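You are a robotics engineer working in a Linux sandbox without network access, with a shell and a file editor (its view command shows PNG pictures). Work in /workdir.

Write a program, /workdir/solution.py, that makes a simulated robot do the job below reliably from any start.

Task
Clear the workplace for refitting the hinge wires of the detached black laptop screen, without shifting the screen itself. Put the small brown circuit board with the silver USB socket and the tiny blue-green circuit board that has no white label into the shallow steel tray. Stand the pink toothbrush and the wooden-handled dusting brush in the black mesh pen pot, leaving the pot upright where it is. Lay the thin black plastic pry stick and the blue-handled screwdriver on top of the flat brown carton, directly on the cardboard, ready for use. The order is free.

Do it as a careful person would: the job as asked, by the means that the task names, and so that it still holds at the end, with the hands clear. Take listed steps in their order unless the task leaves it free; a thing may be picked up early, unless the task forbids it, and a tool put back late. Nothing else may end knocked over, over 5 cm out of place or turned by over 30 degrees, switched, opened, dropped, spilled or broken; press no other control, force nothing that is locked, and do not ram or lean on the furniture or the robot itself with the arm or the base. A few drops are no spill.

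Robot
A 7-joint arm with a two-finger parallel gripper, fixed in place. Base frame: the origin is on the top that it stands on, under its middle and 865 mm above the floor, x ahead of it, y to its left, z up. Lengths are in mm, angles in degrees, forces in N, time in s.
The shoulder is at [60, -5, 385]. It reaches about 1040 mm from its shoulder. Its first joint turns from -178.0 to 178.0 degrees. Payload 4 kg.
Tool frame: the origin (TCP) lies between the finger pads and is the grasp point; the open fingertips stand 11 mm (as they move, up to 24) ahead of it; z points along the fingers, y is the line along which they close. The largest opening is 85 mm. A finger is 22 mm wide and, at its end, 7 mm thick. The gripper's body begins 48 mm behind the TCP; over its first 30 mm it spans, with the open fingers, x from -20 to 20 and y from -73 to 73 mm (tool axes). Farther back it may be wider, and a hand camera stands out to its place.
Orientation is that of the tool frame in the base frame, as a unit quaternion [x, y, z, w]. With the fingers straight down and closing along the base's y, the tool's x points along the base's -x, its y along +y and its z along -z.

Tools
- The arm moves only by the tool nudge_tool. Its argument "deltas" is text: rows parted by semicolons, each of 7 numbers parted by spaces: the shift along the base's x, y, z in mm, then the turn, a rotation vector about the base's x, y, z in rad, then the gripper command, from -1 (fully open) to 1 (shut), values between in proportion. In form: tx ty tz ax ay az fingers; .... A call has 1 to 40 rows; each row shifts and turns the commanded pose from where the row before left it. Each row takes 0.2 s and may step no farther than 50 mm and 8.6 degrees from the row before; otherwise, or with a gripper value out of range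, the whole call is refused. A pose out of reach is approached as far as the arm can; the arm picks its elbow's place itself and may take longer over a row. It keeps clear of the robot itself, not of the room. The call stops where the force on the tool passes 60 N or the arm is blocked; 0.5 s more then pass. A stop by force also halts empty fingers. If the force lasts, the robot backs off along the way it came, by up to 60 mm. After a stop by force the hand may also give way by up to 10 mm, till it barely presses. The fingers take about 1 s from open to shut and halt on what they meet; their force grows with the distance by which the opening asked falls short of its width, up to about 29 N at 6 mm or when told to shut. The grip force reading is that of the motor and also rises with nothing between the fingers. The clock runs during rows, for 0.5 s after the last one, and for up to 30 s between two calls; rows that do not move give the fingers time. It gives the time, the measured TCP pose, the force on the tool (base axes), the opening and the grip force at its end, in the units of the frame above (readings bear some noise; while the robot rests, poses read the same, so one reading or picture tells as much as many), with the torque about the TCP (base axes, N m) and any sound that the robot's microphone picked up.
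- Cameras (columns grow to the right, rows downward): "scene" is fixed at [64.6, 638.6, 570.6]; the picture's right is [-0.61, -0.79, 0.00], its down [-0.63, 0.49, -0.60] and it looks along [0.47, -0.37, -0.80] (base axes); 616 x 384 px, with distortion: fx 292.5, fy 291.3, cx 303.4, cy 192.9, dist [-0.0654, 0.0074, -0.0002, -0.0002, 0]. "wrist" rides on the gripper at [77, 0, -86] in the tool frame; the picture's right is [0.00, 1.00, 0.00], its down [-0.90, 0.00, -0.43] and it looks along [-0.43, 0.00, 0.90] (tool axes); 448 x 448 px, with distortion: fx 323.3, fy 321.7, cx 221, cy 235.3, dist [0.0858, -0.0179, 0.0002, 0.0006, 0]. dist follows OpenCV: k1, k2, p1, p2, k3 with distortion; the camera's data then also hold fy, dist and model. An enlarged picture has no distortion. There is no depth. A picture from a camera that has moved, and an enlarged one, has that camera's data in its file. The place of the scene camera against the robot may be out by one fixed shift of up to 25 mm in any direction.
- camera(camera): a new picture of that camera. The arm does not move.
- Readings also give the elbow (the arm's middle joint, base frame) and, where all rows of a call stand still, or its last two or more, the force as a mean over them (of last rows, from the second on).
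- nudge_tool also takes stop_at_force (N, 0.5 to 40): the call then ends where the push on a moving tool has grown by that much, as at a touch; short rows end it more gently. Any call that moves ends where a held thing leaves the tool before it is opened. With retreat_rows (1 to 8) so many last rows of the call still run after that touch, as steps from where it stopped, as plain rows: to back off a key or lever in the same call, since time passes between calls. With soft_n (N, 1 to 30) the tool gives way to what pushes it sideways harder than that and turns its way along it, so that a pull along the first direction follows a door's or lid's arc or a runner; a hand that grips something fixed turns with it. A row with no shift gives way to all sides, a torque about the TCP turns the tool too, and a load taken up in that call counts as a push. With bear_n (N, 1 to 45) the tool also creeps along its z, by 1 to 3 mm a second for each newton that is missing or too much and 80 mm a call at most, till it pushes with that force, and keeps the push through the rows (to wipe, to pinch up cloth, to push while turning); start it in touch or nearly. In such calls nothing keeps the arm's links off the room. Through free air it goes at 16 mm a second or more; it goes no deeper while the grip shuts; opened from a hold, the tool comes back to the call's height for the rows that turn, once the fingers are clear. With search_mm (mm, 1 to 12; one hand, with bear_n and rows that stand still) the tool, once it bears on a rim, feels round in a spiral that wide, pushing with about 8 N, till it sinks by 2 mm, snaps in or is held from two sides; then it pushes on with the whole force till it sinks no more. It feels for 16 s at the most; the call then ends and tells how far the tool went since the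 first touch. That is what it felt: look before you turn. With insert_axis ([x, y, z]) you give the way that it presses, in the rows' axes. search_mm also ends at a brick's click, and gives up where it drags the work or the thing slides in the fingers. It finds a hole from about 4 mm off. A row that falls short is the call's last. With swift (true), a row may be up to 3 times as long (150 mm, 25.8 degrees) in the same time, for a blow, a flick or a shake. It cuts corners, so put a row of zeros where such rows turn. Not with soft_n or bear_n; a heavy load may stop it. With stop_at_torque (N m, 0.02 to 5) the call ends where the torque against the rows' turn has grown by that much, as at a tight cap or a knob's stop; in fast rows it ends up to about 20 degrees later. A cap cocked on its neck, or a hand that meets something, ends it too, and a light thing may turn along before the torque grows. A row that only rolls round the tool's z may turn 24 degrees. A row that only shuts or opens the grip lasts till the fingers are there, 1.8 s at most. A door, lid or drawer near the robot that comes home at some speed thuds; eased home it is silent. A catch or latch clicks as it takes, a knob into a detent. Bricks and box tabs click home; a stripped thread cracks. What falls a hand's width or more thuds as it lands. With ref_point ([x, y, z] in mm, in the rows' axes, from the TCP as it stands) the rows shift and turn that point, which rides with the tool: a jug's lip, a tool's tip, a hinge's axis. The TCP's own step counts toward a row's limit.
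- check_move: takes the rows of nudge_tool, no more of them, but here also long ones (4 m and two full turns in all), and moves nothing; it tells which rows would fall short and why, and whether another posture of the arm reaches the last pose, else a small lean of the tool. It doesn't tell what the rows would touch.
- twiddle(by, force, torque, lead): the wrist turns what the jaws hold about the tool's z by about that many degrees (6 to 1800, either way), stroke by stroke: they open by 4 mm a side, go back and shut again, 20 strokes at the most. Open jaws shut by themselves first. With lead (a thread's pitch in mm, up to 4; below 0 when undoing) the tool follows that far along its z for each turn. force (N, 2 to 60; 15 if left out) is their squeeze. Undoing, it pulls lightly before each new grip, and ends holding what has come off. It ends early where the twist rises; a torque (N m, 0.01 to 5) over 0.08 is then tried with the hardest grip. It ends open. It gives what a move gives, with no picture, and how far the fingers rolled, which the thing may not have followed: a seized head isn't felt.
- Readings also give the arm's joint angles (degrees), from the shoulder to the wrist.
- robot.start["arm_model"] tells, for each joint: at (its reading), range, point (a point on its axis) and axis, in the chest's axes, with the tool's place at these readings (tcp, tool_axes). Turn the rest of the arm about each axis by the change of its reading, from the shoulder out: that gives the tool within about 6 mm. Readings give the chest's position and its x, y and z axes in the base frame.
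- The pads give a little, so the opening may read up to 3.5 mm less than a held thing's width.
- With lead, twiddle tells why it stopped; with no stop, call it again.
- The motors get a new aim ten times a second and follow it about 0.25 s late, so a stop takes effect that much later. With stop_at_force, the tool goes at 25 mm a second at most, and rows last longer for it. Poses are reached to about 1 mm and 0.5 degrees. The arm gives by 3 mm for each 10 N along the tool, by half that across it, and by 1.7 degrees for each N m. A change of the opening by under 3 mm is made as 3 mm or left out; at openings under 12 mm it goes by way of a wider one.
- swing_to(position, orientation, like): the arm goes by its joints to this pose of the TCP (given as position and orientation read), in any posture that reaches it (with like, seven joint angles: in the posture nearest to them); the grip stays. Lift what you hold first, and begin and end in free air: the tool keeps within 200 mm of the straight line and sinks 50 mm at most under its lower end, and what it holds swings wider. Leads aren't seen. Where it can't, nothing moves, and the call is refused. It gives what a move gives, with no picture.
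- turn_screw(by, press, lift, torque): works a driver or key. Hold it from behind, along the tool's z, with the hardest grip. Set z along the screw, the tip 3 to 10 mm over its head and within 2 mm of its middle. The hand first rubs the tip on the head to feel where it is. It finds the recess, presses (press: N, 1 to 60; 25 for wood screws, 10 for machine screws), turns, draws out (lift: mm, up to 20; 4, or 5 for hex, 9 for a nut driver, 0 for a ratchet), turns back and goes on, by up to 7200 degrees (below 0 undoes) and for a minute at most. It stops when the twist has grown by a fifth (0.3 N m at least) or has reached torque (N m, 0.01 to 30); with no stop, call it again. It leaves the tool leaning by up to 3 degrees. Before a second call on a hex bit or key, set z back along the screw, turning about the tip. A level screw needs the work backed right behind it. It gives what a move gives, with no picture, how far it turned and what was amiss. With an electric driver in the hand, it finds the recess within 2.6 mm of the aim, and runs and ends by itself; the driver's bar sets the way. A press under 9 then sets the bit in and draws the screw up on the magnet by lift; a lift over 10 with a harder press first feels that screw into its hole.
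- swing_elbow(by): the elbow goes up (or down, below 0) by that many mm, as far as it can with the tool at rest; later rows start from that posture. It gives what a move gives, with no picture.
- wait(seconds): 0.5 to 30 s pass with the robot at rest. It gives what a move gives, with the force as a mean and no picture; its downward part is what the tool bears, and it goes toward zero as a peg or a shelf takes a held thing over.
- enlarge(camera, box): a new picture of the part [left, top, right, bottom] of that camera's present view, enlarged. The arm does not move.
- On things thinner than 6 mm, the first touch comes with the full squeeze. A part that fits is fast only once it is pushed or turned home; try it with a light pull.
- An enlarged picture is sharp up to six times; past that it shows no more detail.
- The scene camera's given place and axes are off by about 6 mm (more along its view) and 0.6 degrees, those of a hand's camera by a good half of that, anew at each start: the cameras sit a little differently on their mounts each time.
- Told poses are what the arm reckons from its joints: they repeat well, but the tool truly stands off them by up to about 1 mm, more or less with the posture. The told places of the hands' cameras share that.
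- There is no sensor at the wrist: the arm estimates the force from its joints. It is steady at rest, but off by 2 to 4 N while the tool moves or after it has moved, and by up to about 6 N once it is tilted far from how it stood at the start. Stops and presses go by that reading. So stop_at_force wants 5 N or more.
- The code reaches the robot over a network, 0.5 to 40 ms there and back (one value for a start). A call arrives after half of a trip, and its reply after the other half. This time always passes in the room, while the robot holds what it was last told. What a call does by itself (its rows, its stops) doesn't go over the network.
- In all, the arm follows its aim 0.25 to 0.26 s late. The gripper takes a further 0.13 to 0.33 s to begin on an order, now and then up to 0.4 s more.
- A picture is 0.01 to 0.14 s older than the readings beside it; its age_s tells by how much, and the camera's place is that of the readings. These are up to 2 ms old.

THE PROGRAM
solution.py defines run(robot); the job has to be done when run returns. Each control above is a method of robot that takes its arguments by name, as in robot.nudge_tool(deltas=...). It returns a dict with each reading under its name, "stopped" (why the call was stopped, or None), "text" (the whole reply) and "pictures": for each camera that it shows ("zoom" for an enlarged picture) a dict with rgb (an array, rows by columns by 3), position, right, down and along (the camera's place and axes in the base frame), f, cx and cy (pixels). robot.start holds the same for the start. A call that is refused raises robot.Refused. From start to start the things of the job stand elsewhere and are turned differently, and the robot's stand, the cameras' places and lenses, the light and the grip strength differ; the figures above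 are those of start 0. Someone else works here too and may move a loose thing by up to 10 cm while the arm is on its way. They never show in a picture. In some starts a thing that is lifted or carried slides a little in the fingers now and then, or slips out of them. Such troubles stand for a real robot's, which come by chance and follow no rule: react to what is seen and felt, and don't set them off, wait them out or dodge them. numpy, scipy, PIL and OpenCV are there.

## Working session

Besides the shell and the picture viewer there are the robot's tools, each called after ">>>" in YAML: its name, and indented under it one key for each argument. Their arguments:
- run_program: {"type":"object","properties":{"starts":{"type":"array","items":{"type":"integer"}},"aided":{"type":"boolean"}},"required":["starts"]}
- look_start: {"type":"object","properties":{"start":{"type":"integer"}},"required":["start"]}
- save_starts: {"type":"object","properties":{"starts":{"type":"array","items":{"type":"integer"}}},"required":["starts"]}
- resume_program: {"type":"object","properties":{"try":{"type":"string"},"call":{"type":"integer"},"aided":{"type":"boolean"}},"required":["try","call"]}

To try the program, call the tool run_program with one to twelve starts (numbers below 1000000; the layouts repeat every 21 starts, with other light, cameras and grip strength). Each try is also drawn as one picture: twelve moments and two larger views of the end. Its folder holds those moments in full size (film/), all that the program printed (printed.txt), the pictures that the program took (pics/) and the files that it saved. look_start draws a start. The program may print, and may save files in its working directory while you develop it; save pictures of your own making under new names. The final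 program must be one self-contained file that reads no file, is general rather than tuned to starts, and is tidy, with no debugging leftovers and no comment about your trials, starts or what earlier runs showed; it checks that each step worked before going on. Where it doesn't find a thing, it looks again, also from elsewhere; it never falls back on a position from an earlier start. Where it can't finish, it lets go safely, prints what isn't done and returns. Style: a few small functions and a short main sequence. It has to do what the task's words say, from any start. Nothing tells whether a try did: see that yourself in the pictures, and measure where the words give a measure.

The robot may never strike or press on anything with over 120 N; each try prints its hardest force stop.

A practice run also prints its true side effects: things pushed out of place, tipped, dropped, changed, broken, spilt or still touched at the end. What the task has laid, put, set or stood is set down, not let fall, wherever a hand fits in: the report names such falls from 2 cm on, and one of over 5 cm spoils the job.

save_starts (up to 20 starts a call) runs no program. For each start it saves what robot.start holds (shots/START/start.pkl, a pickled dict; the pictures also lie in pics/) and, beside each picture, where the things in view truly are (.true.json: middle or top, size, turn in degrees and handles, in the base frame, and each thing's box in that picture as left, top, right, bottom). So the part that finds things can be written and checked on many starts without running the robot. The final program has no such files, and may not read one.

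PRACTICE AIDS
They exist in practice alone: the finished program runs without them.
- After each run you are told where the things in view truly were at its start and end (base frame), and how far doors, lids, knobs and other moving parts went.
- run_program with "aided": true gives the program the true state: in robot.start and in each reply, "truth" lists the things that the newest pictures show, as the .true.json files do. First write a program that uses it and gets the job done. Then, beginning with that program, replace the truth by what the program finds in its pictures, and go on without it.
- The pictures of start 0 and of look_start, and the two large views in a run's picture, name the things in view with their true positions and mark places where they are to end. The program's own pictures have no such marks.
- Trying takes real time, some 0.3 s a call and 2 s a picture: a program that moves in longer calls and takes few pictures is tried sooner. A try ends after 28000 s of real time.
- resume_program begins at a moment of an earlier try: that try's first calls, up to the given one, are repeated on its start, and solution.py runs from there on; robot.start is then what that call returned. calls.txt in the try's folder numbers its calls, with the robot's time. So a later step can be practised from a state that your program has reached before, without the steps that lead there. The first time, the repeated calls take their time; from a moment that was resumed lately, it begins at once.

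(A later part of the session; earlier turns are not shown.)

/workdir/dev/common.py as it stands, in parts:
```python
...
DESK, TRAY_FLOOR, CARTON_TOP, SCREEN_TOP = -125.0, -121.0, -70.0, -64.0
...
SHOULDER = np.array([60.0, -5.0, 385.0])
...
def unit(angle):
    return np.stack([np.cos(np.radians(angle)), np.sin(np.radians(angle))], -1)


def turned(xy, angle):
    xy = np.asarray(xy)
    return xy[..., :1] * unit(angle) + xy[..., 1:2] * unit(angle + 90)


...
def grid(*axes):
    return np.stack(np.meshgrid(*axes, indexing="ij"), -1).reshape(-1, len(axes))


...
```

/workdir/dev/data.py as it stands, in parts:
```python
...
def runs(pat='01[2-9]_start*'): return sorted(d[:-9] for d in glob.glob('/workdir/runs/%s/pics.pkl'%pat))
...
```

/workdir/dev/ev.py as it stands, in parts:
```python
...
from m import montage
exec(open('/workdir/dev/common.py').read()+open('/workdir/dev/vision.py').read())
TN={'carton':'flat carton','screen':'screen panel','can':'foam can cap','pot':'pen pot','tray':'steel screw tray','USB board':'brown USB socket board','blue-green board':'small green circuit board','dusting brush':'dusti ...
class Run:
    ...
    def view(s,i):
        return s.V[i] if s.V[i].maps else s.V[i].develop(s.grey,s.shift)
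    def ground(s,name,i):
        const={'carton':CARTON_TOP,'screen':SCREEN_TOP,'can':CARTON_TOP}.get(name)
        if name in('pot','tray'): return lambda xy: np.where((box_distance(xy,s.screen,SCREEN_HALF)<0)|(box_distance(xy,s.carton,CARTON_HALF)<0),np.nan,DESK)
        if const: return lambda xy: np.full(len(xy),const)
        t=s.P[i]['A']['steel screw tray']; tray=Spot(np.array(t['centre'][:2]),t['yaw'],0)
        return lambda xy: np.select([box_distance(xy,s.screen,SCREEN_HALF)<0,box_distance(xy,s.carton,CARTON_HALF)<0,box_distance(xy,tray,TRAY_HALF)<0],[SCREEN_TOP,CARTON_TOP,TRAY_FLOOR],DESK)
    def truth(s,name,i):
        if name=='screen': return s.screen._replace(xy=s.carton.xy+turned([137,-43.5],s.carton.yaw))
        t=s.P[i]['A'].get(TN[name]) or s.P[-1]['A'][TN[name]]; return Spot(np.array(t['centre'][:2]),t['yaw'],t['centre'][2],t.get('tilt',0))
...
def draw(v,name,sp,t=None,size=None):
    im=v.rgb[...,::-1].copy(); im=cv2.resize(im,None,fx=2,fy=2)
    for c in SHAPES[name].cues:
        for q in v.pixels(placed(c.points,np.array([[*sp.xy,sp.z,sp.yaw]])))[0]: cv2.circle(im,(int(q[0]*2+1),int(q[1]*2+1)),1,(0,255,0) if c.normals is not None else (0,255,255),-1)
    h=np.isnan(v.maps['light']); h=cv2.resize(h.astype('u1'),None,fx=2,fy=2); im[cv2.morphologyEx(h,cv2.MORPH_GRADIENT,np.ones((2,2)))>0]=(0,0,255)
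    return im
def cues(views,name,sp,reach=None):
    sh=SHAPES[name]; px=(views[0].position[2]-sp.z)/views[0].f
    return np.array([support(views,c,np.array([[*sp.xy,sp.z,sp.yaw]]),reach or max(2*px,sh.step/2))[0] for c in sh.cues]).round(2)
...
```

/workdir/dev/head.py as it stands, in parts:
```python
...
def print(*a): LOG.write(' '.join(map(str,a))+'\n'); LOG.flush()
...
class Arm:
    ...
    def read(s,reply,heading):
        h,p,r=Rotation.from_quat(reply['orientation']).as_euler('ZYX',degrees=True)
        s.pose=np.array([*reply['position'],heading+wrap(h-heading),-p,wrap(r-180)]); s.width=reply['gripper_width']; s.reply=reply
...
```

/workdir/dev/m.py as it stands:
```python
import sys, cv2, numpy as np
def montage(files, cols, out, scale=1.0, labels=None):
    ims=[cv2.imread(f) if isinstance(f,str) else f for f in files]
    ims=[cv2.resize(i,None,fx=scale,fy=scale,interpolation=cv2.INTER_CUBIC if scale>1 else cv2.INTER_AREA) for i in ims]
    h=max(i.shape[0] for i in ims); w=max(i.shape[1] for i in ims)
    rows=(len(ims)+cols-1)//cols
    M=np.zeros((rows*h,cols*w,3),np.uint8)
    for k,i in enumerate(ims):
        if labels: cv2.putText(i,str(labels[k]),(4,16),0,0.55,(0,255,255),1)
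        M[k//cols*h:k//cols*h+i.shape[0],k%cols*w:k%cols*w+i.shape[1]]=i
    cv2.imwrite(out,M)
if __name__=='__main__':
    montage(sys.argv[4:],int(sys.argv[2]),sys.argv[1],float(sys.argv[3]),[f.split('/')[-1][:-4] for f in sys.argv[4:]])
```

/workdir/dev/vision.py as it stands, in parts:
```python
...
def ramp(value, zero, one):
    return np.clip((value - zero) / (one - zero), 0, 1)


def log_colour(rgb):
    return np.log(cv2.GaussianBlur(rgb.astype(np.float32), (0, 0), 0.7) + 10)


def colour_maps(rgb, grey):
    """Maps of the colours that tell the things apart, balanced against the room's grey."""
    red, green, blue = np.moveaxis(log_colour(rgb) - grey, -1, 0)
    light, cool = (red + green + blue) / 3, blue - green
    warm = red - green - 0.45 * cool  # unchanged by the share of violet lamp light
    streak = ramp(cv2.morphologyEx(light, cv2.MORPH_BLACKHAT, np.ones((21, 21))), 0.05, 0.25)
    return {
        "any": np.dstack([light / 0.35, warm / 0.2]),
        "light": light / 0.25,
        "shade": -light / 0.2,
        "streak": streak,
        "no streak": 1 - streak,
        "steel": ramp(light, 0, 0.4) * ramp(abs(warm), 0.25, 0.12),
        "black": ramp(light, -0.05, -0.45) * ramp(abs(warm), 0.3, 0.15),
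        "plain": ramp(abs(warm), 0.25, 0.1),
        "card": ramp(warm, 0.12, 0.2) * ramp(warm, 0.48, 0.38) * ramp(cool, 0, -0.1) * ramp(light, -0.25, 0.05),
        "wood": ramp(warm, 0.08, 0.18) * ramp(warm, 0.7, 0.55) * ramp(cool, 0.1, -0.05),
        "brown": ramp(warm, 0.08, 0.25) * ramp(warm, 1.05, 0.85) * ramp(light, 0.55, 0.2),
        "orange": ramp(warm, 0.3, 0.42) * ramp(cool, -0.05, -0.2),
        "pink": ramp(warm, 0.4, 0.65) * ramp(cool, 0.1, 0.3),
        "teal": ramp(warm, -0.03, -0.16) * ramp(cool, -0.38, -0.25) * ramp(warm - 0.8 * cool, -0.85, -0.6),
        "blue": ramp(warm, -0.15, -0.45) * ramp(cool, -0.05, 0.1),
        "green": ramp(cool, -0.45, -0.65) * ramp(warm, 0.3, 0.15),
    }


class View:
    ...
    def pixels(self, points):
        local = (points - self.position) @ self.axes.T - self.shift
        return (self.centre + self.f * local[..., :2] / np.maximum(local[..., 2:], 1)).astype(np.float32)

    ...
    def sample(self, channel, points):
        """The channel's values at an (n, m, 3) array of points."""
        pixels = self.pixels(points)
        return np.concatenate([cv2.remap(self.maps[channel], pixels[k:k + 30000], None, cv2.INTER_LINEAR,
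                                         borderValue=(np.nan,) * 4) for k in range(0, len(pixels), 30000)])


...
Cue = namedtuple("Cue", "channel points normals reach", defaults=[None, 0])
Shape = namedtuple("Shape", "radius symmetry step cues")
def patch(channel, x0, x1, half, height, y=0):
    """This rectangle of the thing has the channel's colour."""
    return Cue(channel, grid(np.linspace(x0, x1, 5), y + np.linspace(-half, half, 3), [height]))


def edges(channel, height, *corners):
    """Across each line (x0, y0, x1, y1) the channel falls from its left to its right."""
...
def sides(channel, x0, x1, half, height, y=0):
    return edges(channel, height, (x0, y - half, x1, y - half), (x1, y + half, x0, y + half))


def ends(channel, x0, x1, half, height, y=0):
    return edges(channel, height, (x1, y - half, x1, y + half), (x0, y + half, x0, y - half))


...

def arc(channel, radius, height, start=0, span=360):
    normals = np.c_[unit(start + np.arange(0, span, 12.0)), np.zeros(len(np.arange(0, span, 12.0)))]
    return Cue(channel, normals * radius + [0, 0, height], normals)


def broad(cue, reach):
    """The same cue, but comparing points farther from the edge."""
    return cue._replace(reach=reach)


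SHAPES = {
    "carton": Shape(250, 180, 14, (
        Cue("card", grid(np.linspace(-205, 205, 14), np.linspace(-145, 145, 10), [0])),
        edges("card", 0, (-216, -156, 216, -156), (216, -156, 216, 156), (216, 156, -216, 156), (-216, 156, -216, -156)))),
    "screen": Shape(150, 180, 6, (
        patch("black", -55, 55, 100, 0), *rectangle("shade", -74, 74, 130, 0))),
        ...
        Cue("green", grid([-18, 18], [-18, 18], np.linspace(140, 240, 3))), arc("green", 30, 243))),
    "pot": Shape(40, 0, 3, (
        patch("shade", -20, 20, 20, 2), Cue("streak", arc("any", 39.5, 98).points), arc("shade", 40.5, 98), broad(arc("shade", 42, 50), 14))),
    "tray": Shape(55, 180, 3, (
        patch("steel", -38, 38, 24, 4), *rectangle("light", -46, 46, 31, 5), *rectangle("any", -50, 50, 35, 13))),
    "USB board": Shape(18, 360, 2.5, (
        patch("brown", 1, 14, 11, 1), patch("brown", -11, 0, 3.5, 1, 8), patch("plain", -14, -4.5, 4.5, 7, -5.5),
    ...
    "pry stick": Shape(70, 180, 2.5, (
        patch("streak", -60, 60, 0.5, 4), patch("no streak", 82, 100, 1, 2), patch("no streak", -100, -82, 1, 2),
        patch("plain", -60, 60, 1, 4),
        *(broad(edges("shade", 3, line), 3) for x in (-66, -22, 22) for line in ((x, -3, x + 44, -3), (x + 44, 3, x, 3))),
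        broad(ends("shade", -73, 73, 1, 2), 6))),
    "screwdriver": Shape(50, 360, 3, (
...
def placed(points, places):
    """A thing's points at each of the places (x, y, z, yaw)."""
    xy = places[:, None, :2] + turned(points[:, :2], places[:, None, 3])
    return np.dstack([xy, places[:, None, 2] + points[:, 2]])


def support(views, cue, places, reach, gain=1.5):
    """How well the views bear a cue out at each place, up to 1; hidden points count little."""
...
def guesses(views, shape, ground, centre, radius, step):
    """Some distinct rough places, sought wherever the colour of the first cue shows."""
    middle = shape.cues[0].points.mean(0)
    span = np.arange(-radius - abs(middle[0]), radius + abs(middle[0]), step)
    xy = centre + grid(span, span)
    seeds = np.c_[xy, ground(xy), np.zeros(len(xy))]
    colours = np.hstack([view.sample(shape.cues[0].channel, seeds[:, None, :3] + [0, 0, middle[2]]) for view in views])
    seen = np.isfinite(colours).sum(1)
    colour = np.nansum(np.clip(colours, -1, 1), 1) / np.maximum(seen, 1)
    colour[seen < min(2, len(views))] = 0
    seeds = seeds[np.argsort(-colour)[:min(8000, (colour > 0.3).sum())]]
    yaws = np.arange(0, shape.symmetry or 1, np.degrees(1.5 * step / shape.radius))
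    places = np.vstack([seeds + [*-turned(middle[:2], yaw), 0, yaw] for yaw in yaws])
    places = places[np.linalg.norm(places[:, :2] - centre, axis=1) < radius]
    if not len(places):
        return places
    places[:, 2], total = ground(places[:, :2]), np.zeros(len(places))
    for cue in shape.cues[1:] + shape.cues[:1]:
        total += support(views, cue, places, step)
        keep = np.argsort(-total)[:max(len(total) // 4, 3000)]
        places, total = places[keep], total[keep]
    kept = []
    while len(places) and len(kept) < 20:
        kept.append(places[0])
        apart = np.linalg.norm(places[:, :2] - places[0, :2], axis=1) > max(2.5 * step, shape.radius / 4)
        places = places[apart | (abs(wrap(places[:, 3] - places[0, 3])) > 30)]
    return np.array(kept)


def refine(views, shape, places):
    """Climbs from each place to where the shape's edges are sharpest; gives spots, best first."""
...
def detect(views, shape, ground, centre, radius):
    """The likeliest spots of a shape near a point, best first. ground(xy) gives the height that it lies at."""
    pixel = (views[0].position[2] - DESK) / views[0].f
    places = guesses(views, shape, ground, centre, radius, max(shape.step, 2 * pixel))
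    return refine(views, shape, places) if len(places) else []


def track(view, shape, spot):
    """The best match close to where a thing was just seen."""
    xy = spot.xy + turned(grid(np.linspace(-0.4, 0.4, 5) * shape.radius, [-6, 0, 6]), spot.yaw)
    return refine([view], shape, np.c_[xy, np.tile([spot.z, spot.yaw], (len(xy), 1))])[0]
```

View /workdir/dev/o1.png

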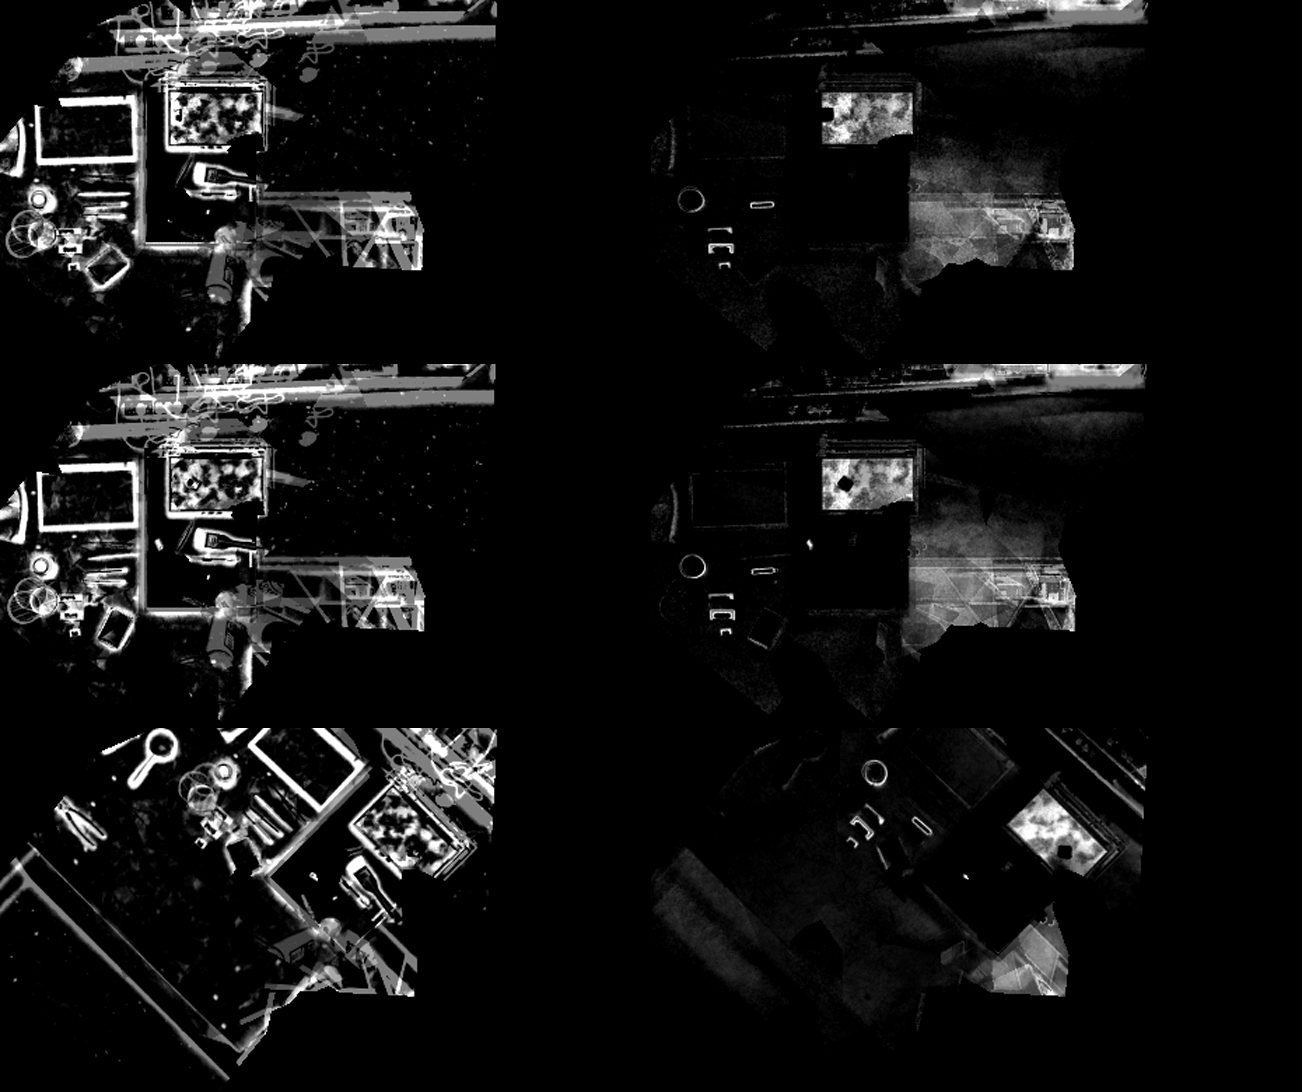

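```bash
cd /workdir; python3 - <<'E'
s=open('dev/vision.py').read()
s=s.replace('''    for cue in shape.cues[1:] + shape.cues[:1]:
        total += support(views, cue, places, step)
        keep = np.argsort(-total)[:max(len(total) // 4, 3000)]
        places, total = places[keep], total[keep]
    kept = []
''','''    for cue in shape.cues:
        total += support(views, cue, places, step)
        keep = total >= np.quantile(total, 0.7 if len(total) > 5000 else 0) - 0.05
        places, total = places[keep], total[keep]
    places, kept = places[np.argsort(-total)], []
''')
s=s.replace('''        patch("streak", -60, 60, 0.5, 4), patch("no streak", 82, 100, 1, 2), patch("no streak", -100, -82, 1, 2),
        patch("plain", -60, 60, 1, 4),
        *(broad(edges("shade", 3, line), 3) for x in (-66, -22, 22) for line in ((x, -3, x + 44, -3), (x + 44, 3, x, 3))),
        broad(ends("shade", -73, 73, 1, 2), 6))),''','''        Cue("streak", grid(np.linspace(-60, 60, 12), [0], [4])), broad(sides("shade", -66, 66, 3, 3), 4),
        *(broad(edges("streak", 2, (x, -np.sign(x), x, np.sign(x))), 12) for x in (-73, 73)),
        patch("plain", -60, 60, 1, 4), *(broad(sides("shade", x, x + 44, 3, 3), 3) for x in (-66, -22, 22)),
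        broad(ends("shade", -73, 73, 1, 2), 6))),''')
open('dev/vision.py','w').write(s)
E
cat > dev/a.py <<'E'
import sys; sys.path.insert(0,'/workdir/dev')
from ev import *
np.set_printoptions(suppress=True,linewidth=200)
ring=lambda ch,r,h: Cue(ch,arc('any',r,h).points)
C=dict(base=patch("shade",-20,20,20,2),plain=patch("plain",-25,25,25,50),rimstreak=ring('streak',39.5,98),basestreak=ring('streak',38,2),rimarc=arc('shade',40.5,98),rimb5=broad(arc('shade',42,96),5),
 mid14=broad(arc('shade',42,50),14),basearc=arc('shade',39,2),baseb=broad(arc('shade',39,2),5),wall=Cue('shade',np.vstack([arc('any',32,h).points for h in (30,70)])),rimin=arc('light',37.5,98),out=ring('no streak',54,98))
S={k:[] for k in ('sT','sF','cT','cF','fT')}
for d in data.runs('01[24]_start*'):
    R=Run(d); I=[i for i,p in enumerate(R.P) if p['tag']=='survey'][:5]; V=[R.view(i) for i in I]; t=R.truth('pot',I[-1]); g=R.ground('pot',0)
    val=lambda V,s:[support(V,c,np.array([[*s.xy,DESK,0]]),max(1.5,2*(V[0].position[2]+125)/V[0].f))[0] for c in C.values()]
    L=detect(V,SHAPES['pot'],g,SHOULDER[:2],930)
    S['sT'].append(val(V,track(V[0],SHAPES['pot'],t._replace(z=DESK))) if 0 else val(V,refine(V,SHAPES['pot'],np.array([[*t.xy,DESK,0]]))[0]))
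    S['sF']+=[val(V,s) for s in L if np.linalg.norm(s.xy-t.xy)>50][:3]
    filled=False
    for i,p in enumerate(R.P):
        filled|=p['tag'].startswith('stood')
        if p['tag']=='look:pen pot': v=[R.view(i)]; S['fT' if filled else 'cT'].append(val(v,refine(v,Shape(40,0,1,(C['rimarc'],)),np.array([[*t.xy,DESK,0]]))[0]))
        elif re.match('look:(foam|steel|plastic)',p['tag']) and i%2:
            v=[R.view(i)]; S['cF']+=[val(v,s) for s in detect(v,SHAPES['pot'],g,v[0].position[:2],150) if np.linalg.norm(s.xy-t.xy)>50][:1]
        R.V[i].maps=None
print('     ',' '.join('%8s'%k[:8] for k in C))
for k,v in S.items():
    for q in ((0,50) if k[1]=='T' else (50,100)): print('%s%3d'%(k,q),' '.join('%8.2f'%x for x in np.percentile(v,q,axis=0)))
pickle=__import__('pickle'); pickle.dump((list(C),S),open('/tmp/pot.pkl','wb'))
import itertools
N=list(C); out=[]
for n in (3,4,5):
  for c in itertools.combinations(range(len(N)),n):
    sc={k:(lambda a:.7*a.mean(1)+.3*a.min(1))(np.array(v)[:,c]) for k,v in S.items()}
    out.append((min(sc['sT'].min()-sc['sF'].max()+.1,sc['cT'].min()-sc['cF'].max()),[N[i] for i in c],[round(x,2) for x in (sc['sT'].min(),sc['sF'].max(),sc['cT'].min(),sc['cF'].max(),sc['fT'].min())]))
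for o in sorted(out,key=lambda o:-o[0])[:6]: print(o[1],list(map(float,o[2])))
E
(timeout 560 python3 dev/ev.py s 'pry' '01[24]_start*'; python3 dev/ev.py c pry ) > /tmp/s.txt 2>&1 & python3 dev/a.py; wait; cat /tmp/s.txt
```

```text
          base    plain rimstrea basestre   rimarc    rimb5    mid14  basearc    baseb     wall    rimin      out
sT  0     0.79     0.95     0.50     0.32     0.25     0.37     0.37     0.21     0.30     0.63    -0.14     0.57
sT 50     0.93     0.96     0.80     0.66     0.42     0.62     0.54     0.33     0.40     0.86     0.24     0.73
sF 50     0.87     0.82     0.49     0.28     0.40     0.39     0.62     0.17     0.20     0.78    -0.06     0.54
sF100     0.96     0.90     0.78     0.63     0.61     0.61     0.73     0.38     0.43     0.89     0.40     0.78
cT  0     0.94     1.00     0.32     0.41     0.99     0.90     0.82     0.03    -0.09     0.96    -0.57     0.75
cT 50     1.00     1.00     0.63     0.51     1.00     0.98     0.88     0.16     0.03     1.00     0.06     0.81
cF 50     0.68     0.67     0.43     0.21     0.42     0.45     0.56     0.12     0.22     0.45     0.14     0.66
cF100     0.99     1.00     0.70     0.36     0.66     0.73     0.86     0.33     0.48     0.81     0.42     0.94
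fT  0     0.04     0.31     0.38     0.49     0.66     0.57     0.27    -0.03    -0.11     0.50    -0.54     0.54
fT 50     0.43     0.60     0.59     0.59     0.72     0.65     0.48     0.26     0.07     0.71    -0.08     0.67
['plain', 'basestreak', 'rimb5', 'basearc', 'wall'] [0.46, 0.45, 0.5, 0.4, 0.33]
['plain', 'basestreak', 'rimarc', 'mid14', 'basearc'] [0.44, 0.42, 0.49, 0.39, 0.3]
['plain', 'basestreak', 'rimarc', 'rimb5', 'basearc'] [0.4, 0.4, 0.5, 0.38, 0.32]
['plain', 'rimstreak', 'rimb5', 'basearc', 'wall'] [0.49, 0.49, 0.53, 0.44, 0.33]
['plain', 'rimb5', 'mid14', 'basearc', 'wall'] [0.5, 0.5, 0.55, 0.46, 0.3]
['plain', 'basestreak', 'rimb5', 'out'] [0.49, 0.5, 0.68, 0.58, 0.5]
  BAD 22 pry stick true 0.81 [0.97 0.93 0.59 0.87 0.98 0.94 0.94 0.94 0.95] false 0.73 [0.91 0.8  0.58 0.77 0.97 0.98 0.85 0.56 0.76] [230.   1.]
  BAD 25 pry stick true 0.69 [0.83 0.62 0.75 0.76 0.98 0.61 0.57 0.68 0.86] false 0.68 [0.97 0.91 0.38 0.87 0.74 0.84 0.96 0.96 0.65] [122.  99.]
  BAD 26 pry stick true 0.77 [0.98 0.95 0.47 0.88 0.98 0.95 0.95 0.95 0.94] false 0.71 [0.93 0.74 0.73 0.71 0.95 0.96 0.73 0.53 0.84] [230.  -2.]
  BAD 32 pry stick true 0.88 [0.99 0.98 0.74 0.78 0.99 0.99 0.99 0.97 0.98] false 0.83 [0.92 0.85 0.76 0.76 0.95 0.96 0.84 0.78 0.93] [230.  -1.]
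pry stick        err mean [-3.5  0.2  0.3] sd [2.6 2.4 0.5] true min 0.69 med 0.88  false max 0.83 med 0.71  time 4.3
  BAD 30 53 pry stick look [-6.8  1.9  0. ] 0.96 [1.   1.   0.91 0.91 1.   1.   1.   1.   1.  ]
pry stick        look     n 25 err mean [-2.7  0.8 -0. ] sd [2.3 1.  0.3] score min 0.94 med 0.96 wrong max 0.75 cues 
pry stick        hover    n 10 err mean [-0.6  1.4 -0.1] sd [1.6 0.7 0.4] score min 0.96 med 0.96 wrong max 0.00 cues 
pry stick        low      n 10 err mean [-1.6  1.6 -0.1] sd [1.9 0.5 0.4] score min 0.77 med 0.96 wrong max 0.00 cues 
time/detect 0.30
```

```bash
cd /workdir; python3 - <<'E'
s=open('dev/vision.py').read()
a=s.index('    "pot": Shape('); b=s.index('    "tray": Shape(')
s=s[:a]+'''    "pot": Shape(40, 0, 3, (
        patch("shade", -20, 20, 20, 2), patch("plain", -25, 25, 25, 50), rings("shade", 32, 30, 70),
        rings("streak", 39, 2, 98), arc("shade", 40.5, 98), broad(arc("shade", 42, 96), 5))),
    "pot rim": Shape(40, 0, 3, (arc("shade", 40.5, 98), broad(arc("shade", 42, 96), 5))),
'''+s[b:]
a=s.index('def arc('); b=s.index('def broad(')
s=s[:a]+'''def rings(channel, radius, *heights):
    """These circles round the thing's axis have the channel's colour."""
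    return Cue(channel, np.array([(*radius * unit(angle), z) for z in heights for angle in range(0, 360, 12)]))


def arc(channel, radius, height):
    """The channel falls outwards across this circle."""
    return Cue(channel, rings(channel, radius, height).points, rings(channel, 1, 0).points)


'''+s[b:]
s=s.replace('''        "no streak": 1 - streak,\n''','').replace('''    streak = ramp(cv2.morphologyEx(light, cv2.MORPH_BLACKHAT, np.ones((21, 21))), 0.05, 0.25)\n''','').replace('''"streak": streak,''','''"streak": ramp(cv2.morphologyEx(light, cv2.MORPH_BLACKHAT, np.ones((21, 21))), 0.05, 0.25),''')
open('dev/vision.py','w').write(s)
E
cat > dev/fp.py <<'E'
# false-positive level of each shape in close looks
import sys; sys.path.insert(0,'/workdir/dev')
from ev import *
np.set_printoptions(suppress=True,linewidth=200)
names=[n for n in TN if re.search(sys.argv[1],n)]; S={n:[] for n in names}
for d in data.runs(sys.argv[2]):
    R=Run(d); seen=set()
    for i,p in enumerate(R.P):
        if not p['tag'].startswith('look') or p['tag'] in seen: continue
        seen.add(p['tag']); v=R.view(i); c=(v.position+v.axes[2]*(v.position[2]+100)/-v.axes[2][2])[:2]
        for n in names:
            t=R.truth(n,i); L=[s for s in detect([v],SHAPES[n],R.ground(n,i),c,130) if np.linalg.norm(s.xy-t.xy)>max(25,SHAPES[n].radius)]
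            if L: S[n].append((L[0].score,R.name,i,cues([v],n,L[0]),draw(v,n,L[0])));  S[n]=sorted(S[n],key=lambda x:-x[0])[:3]
        v.maps=None
for n in names: print(n,[round(float(x[0]),2) for x in S[n]],S[n][0][1:4])
montage([S[n][0][4] for n in names],4,sys.argv[3],.45)
E
timeout 570 python3 dev/fp.py 'USB|green|pry|driver' '014_start2[2-7]' dev/o1.png > /tmp/a.txt 2>&1 & timeout 570 python3 dev/fp.py 'pot|tray|brush' '014_start2[2-7]' dev/o2.png > /tmp/b.txt 2>&1; wait; cat /tmp/a.txt /tmp/b.txt; python3 dev/m.py dev/o1.png 1 1 dev/o1.png dev/o2.png
```

```text
USB board [0.73, 0.73, 0.72] ('22', 34, array([0.64, 0.92, 1.  , 0.56, 0.6 , 0.94, 0.93]))
blue-green board [0.62, 0.62, 0.62] ('26', 54, array([0.58, 0.45, 0.9 , 0.58, 0.99]))
pry stick [0.89, 0.88, 0.84] ('24', 9, array([1.  , 0.86, 0.91, 0.81, 0.97, 1.  , 0.91, 1.  , 0.88]))
screwdriver [0.37, 0.35, 0.33] ('26', 54, array([0.59, 0.45, 0.5 , 0.13, 0.71]))
pot [0.66, 0.66, 0.64] ('24', 9, array([0.72, 0.96, 0.62, 0.59, 0.63, 0.6 ]))
tray [0.52, 0.47, 0.46] ('24', 34, array([0.41, 0.48, 0.59, 0.71, 0.62]))
dusting brush [0.56, 0.55, 0.55] ('26', 45, array([0.66, 0.79, 0.77, 0.4 , 0.86, 0.4 , 0.4 , 0.77]))
toothbrush [0.4, 0.4, 0.28] ('26', 18, array([0.4, 0.4, 0.4, 0.4, 0.4, 0.4, 0.4]))
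```

View /workdir/dev/o1.png

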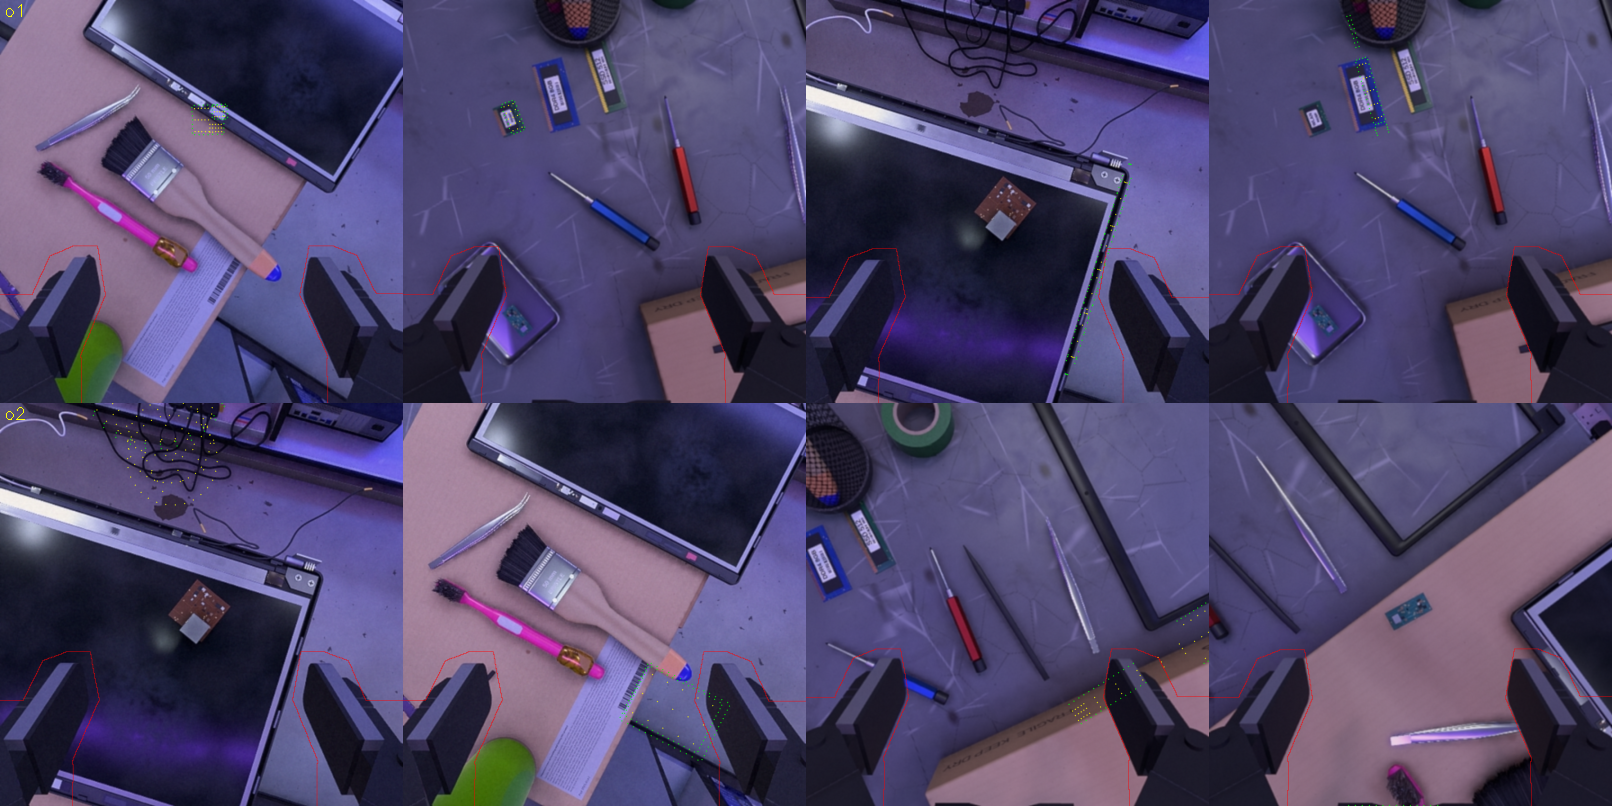

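```bash
cd /workdir; cat > dev/a.py <<'E'
import sys; sys.path.insert(0,'/workdir/dev')
from ev import *
np.set_printoptions(suppress=True,linewidth=200)
ims=[]
def lw(v,g,X):
    r,gg,b=np.moveaxis(log_colour(v.rgb)-g,-1,0); c=b-gg; M=np.dstack([(r+gg+b)/3,r-gg-.45*c,c]); px=v.pixels(X[None])
    return cv2.remap(M,px,None,cv2.INTER_LINEAR)[0].mean(0).round(2)
for d in data.runs('01[24]_start*'):
    R=Run(d); I=[i for i,p in enumerate(R.P) if p['tag']=='survey'][:5]; t=R.truth('blue-green board',I[-1]); o=[]
    X=placed(patch('',-10,10,3,1).points,np.array([[*t.xy,-70,t.yaw]]))[0]
    for i in I:
        v=R.view(i)
        if np.isfinite(v.sample('light',X[None])).all():
            o.append(lw(v,R.grey,X)); q=v.pixels(X).mean(0); ims.append(cv2.resize(cv2.getRectSubPix(v.rgb[...,::-1].copy(),(48,48),tuple(map(float,q))),None,fx=3,fy=3))
    S=placed(patch('',-50,50,80,1).points,np.array([[*R.screen.xy,-64,R.screen.yaw]]))[0]
    v=min((R.view(i) for i in I),key=lambda v:np.linalg.norm(v.position[:2]-R.screen.xy))
    print(R.name,turned(t.xy-R.carton.xy,-R.carton.yaw).round(),*o,'screen',lw(v,R.grey,S))
montage(ims,10,'dev/o1.png')
E
python3 dev/a.py; grep -h "grip (" runs/01[24]*/log.txt | sed 's/np.float64//g' | sort | uniq -c | sort -rn | head -30
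```

```text
0 [-143.   83.] [-0.01 -0.09 -0.08] screen [-1.11 -0.13  0.02]
2 [-106.  132.] [ 0.01 -0.25  0.03] [ 0.05 -0.09 -0.1 ] screen [-0.91 -0.13  0.07]
22 [-36. 121.] [-0.05 -0.22 -0.08] [-0.03 -0.19 -0.12] [-0.04 -0.22 -0.04] screen [-0.92 -0.12  0.01]
24 [-141.    8.] [ 0.12 -0.18  0.16] screen [-0.78 -0.09  0.03]
25 [-125.   62.] [ 0.02 -0.15  0.05] screen [-0.82 -0.13  0.05]
26 [ -5. 139.] [ 0.09 -0.14 -0.08] [ 0.04 -0.14 -0.08] screen [-0.92 -0.1   0.06]
27 [ 17. 119.] [ 0.2 -0.1 -0.1] [ 0.08 -0.15 -0.09] [ 0.07 -0.11 -0.07] screen [-0.75 -0.1   0.01]
28 [ 23. 140.] [ 0.03 -0.17 -0.05] [ 0.1  -0.15 -0.07] [ 0.09 -0.11 -0.08] screen [-0.88 -0.12  0.01]
29 [-127.  100.] [ 0.02 -0.12  0.03] [ 0.13 -0.09 -0.1 ] screen [-0.9  -0.13  0.04]
30 [-16. 112.] [ 0.04 -0.22 -0.05] [ 0.04 -0.18 -0.08] screen [-0.87 -0.11  0.  ]
31 [-137.   80.] [-0.   -0.14 -0.14] [-0.06 -0.13  0.02] screen [-0.92 -0.06 -0.07]
32 [  2. 127.] [ 0.14 -0.18 -0.04] [ 0.17 -0.14 -0.11] [ 0.03 -0.18 -0.07] screen [-0.76 -0.08  0.02]
     11   grip ((0, 0, 0), 6, 0)
     10   grip ((48, 0, 0), -12, 0)
     10   grip ((36, 0, 0), 0, 0)
     10   grip ((-18, 0, 0), 6, 0)
      8   grip ((0, 0, 0), 12, 0)
      5   grip ((0, 0, 180), 12, 0)
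      3   grip ((-9.3, -5.5, 270), 12, 0)
      3   grip ((-9.3, -5.5, 0), 12, 0)
      2   grip ((0, 0, 180), -12, 0)
      2   grip ((-9.3, -5.5, 90), 12, 0)
      2   grip ((-9.3, -5.5, 180), 12, 0)
      2   grip ((-20, 0, 0), 6, 0)
      1   grip ((-5, 0, 0), 6, 0)
      1   grip ((-32, 0, 0), 6, 0)
      1   grip ((-20, 0, 0), 12, 0)
```

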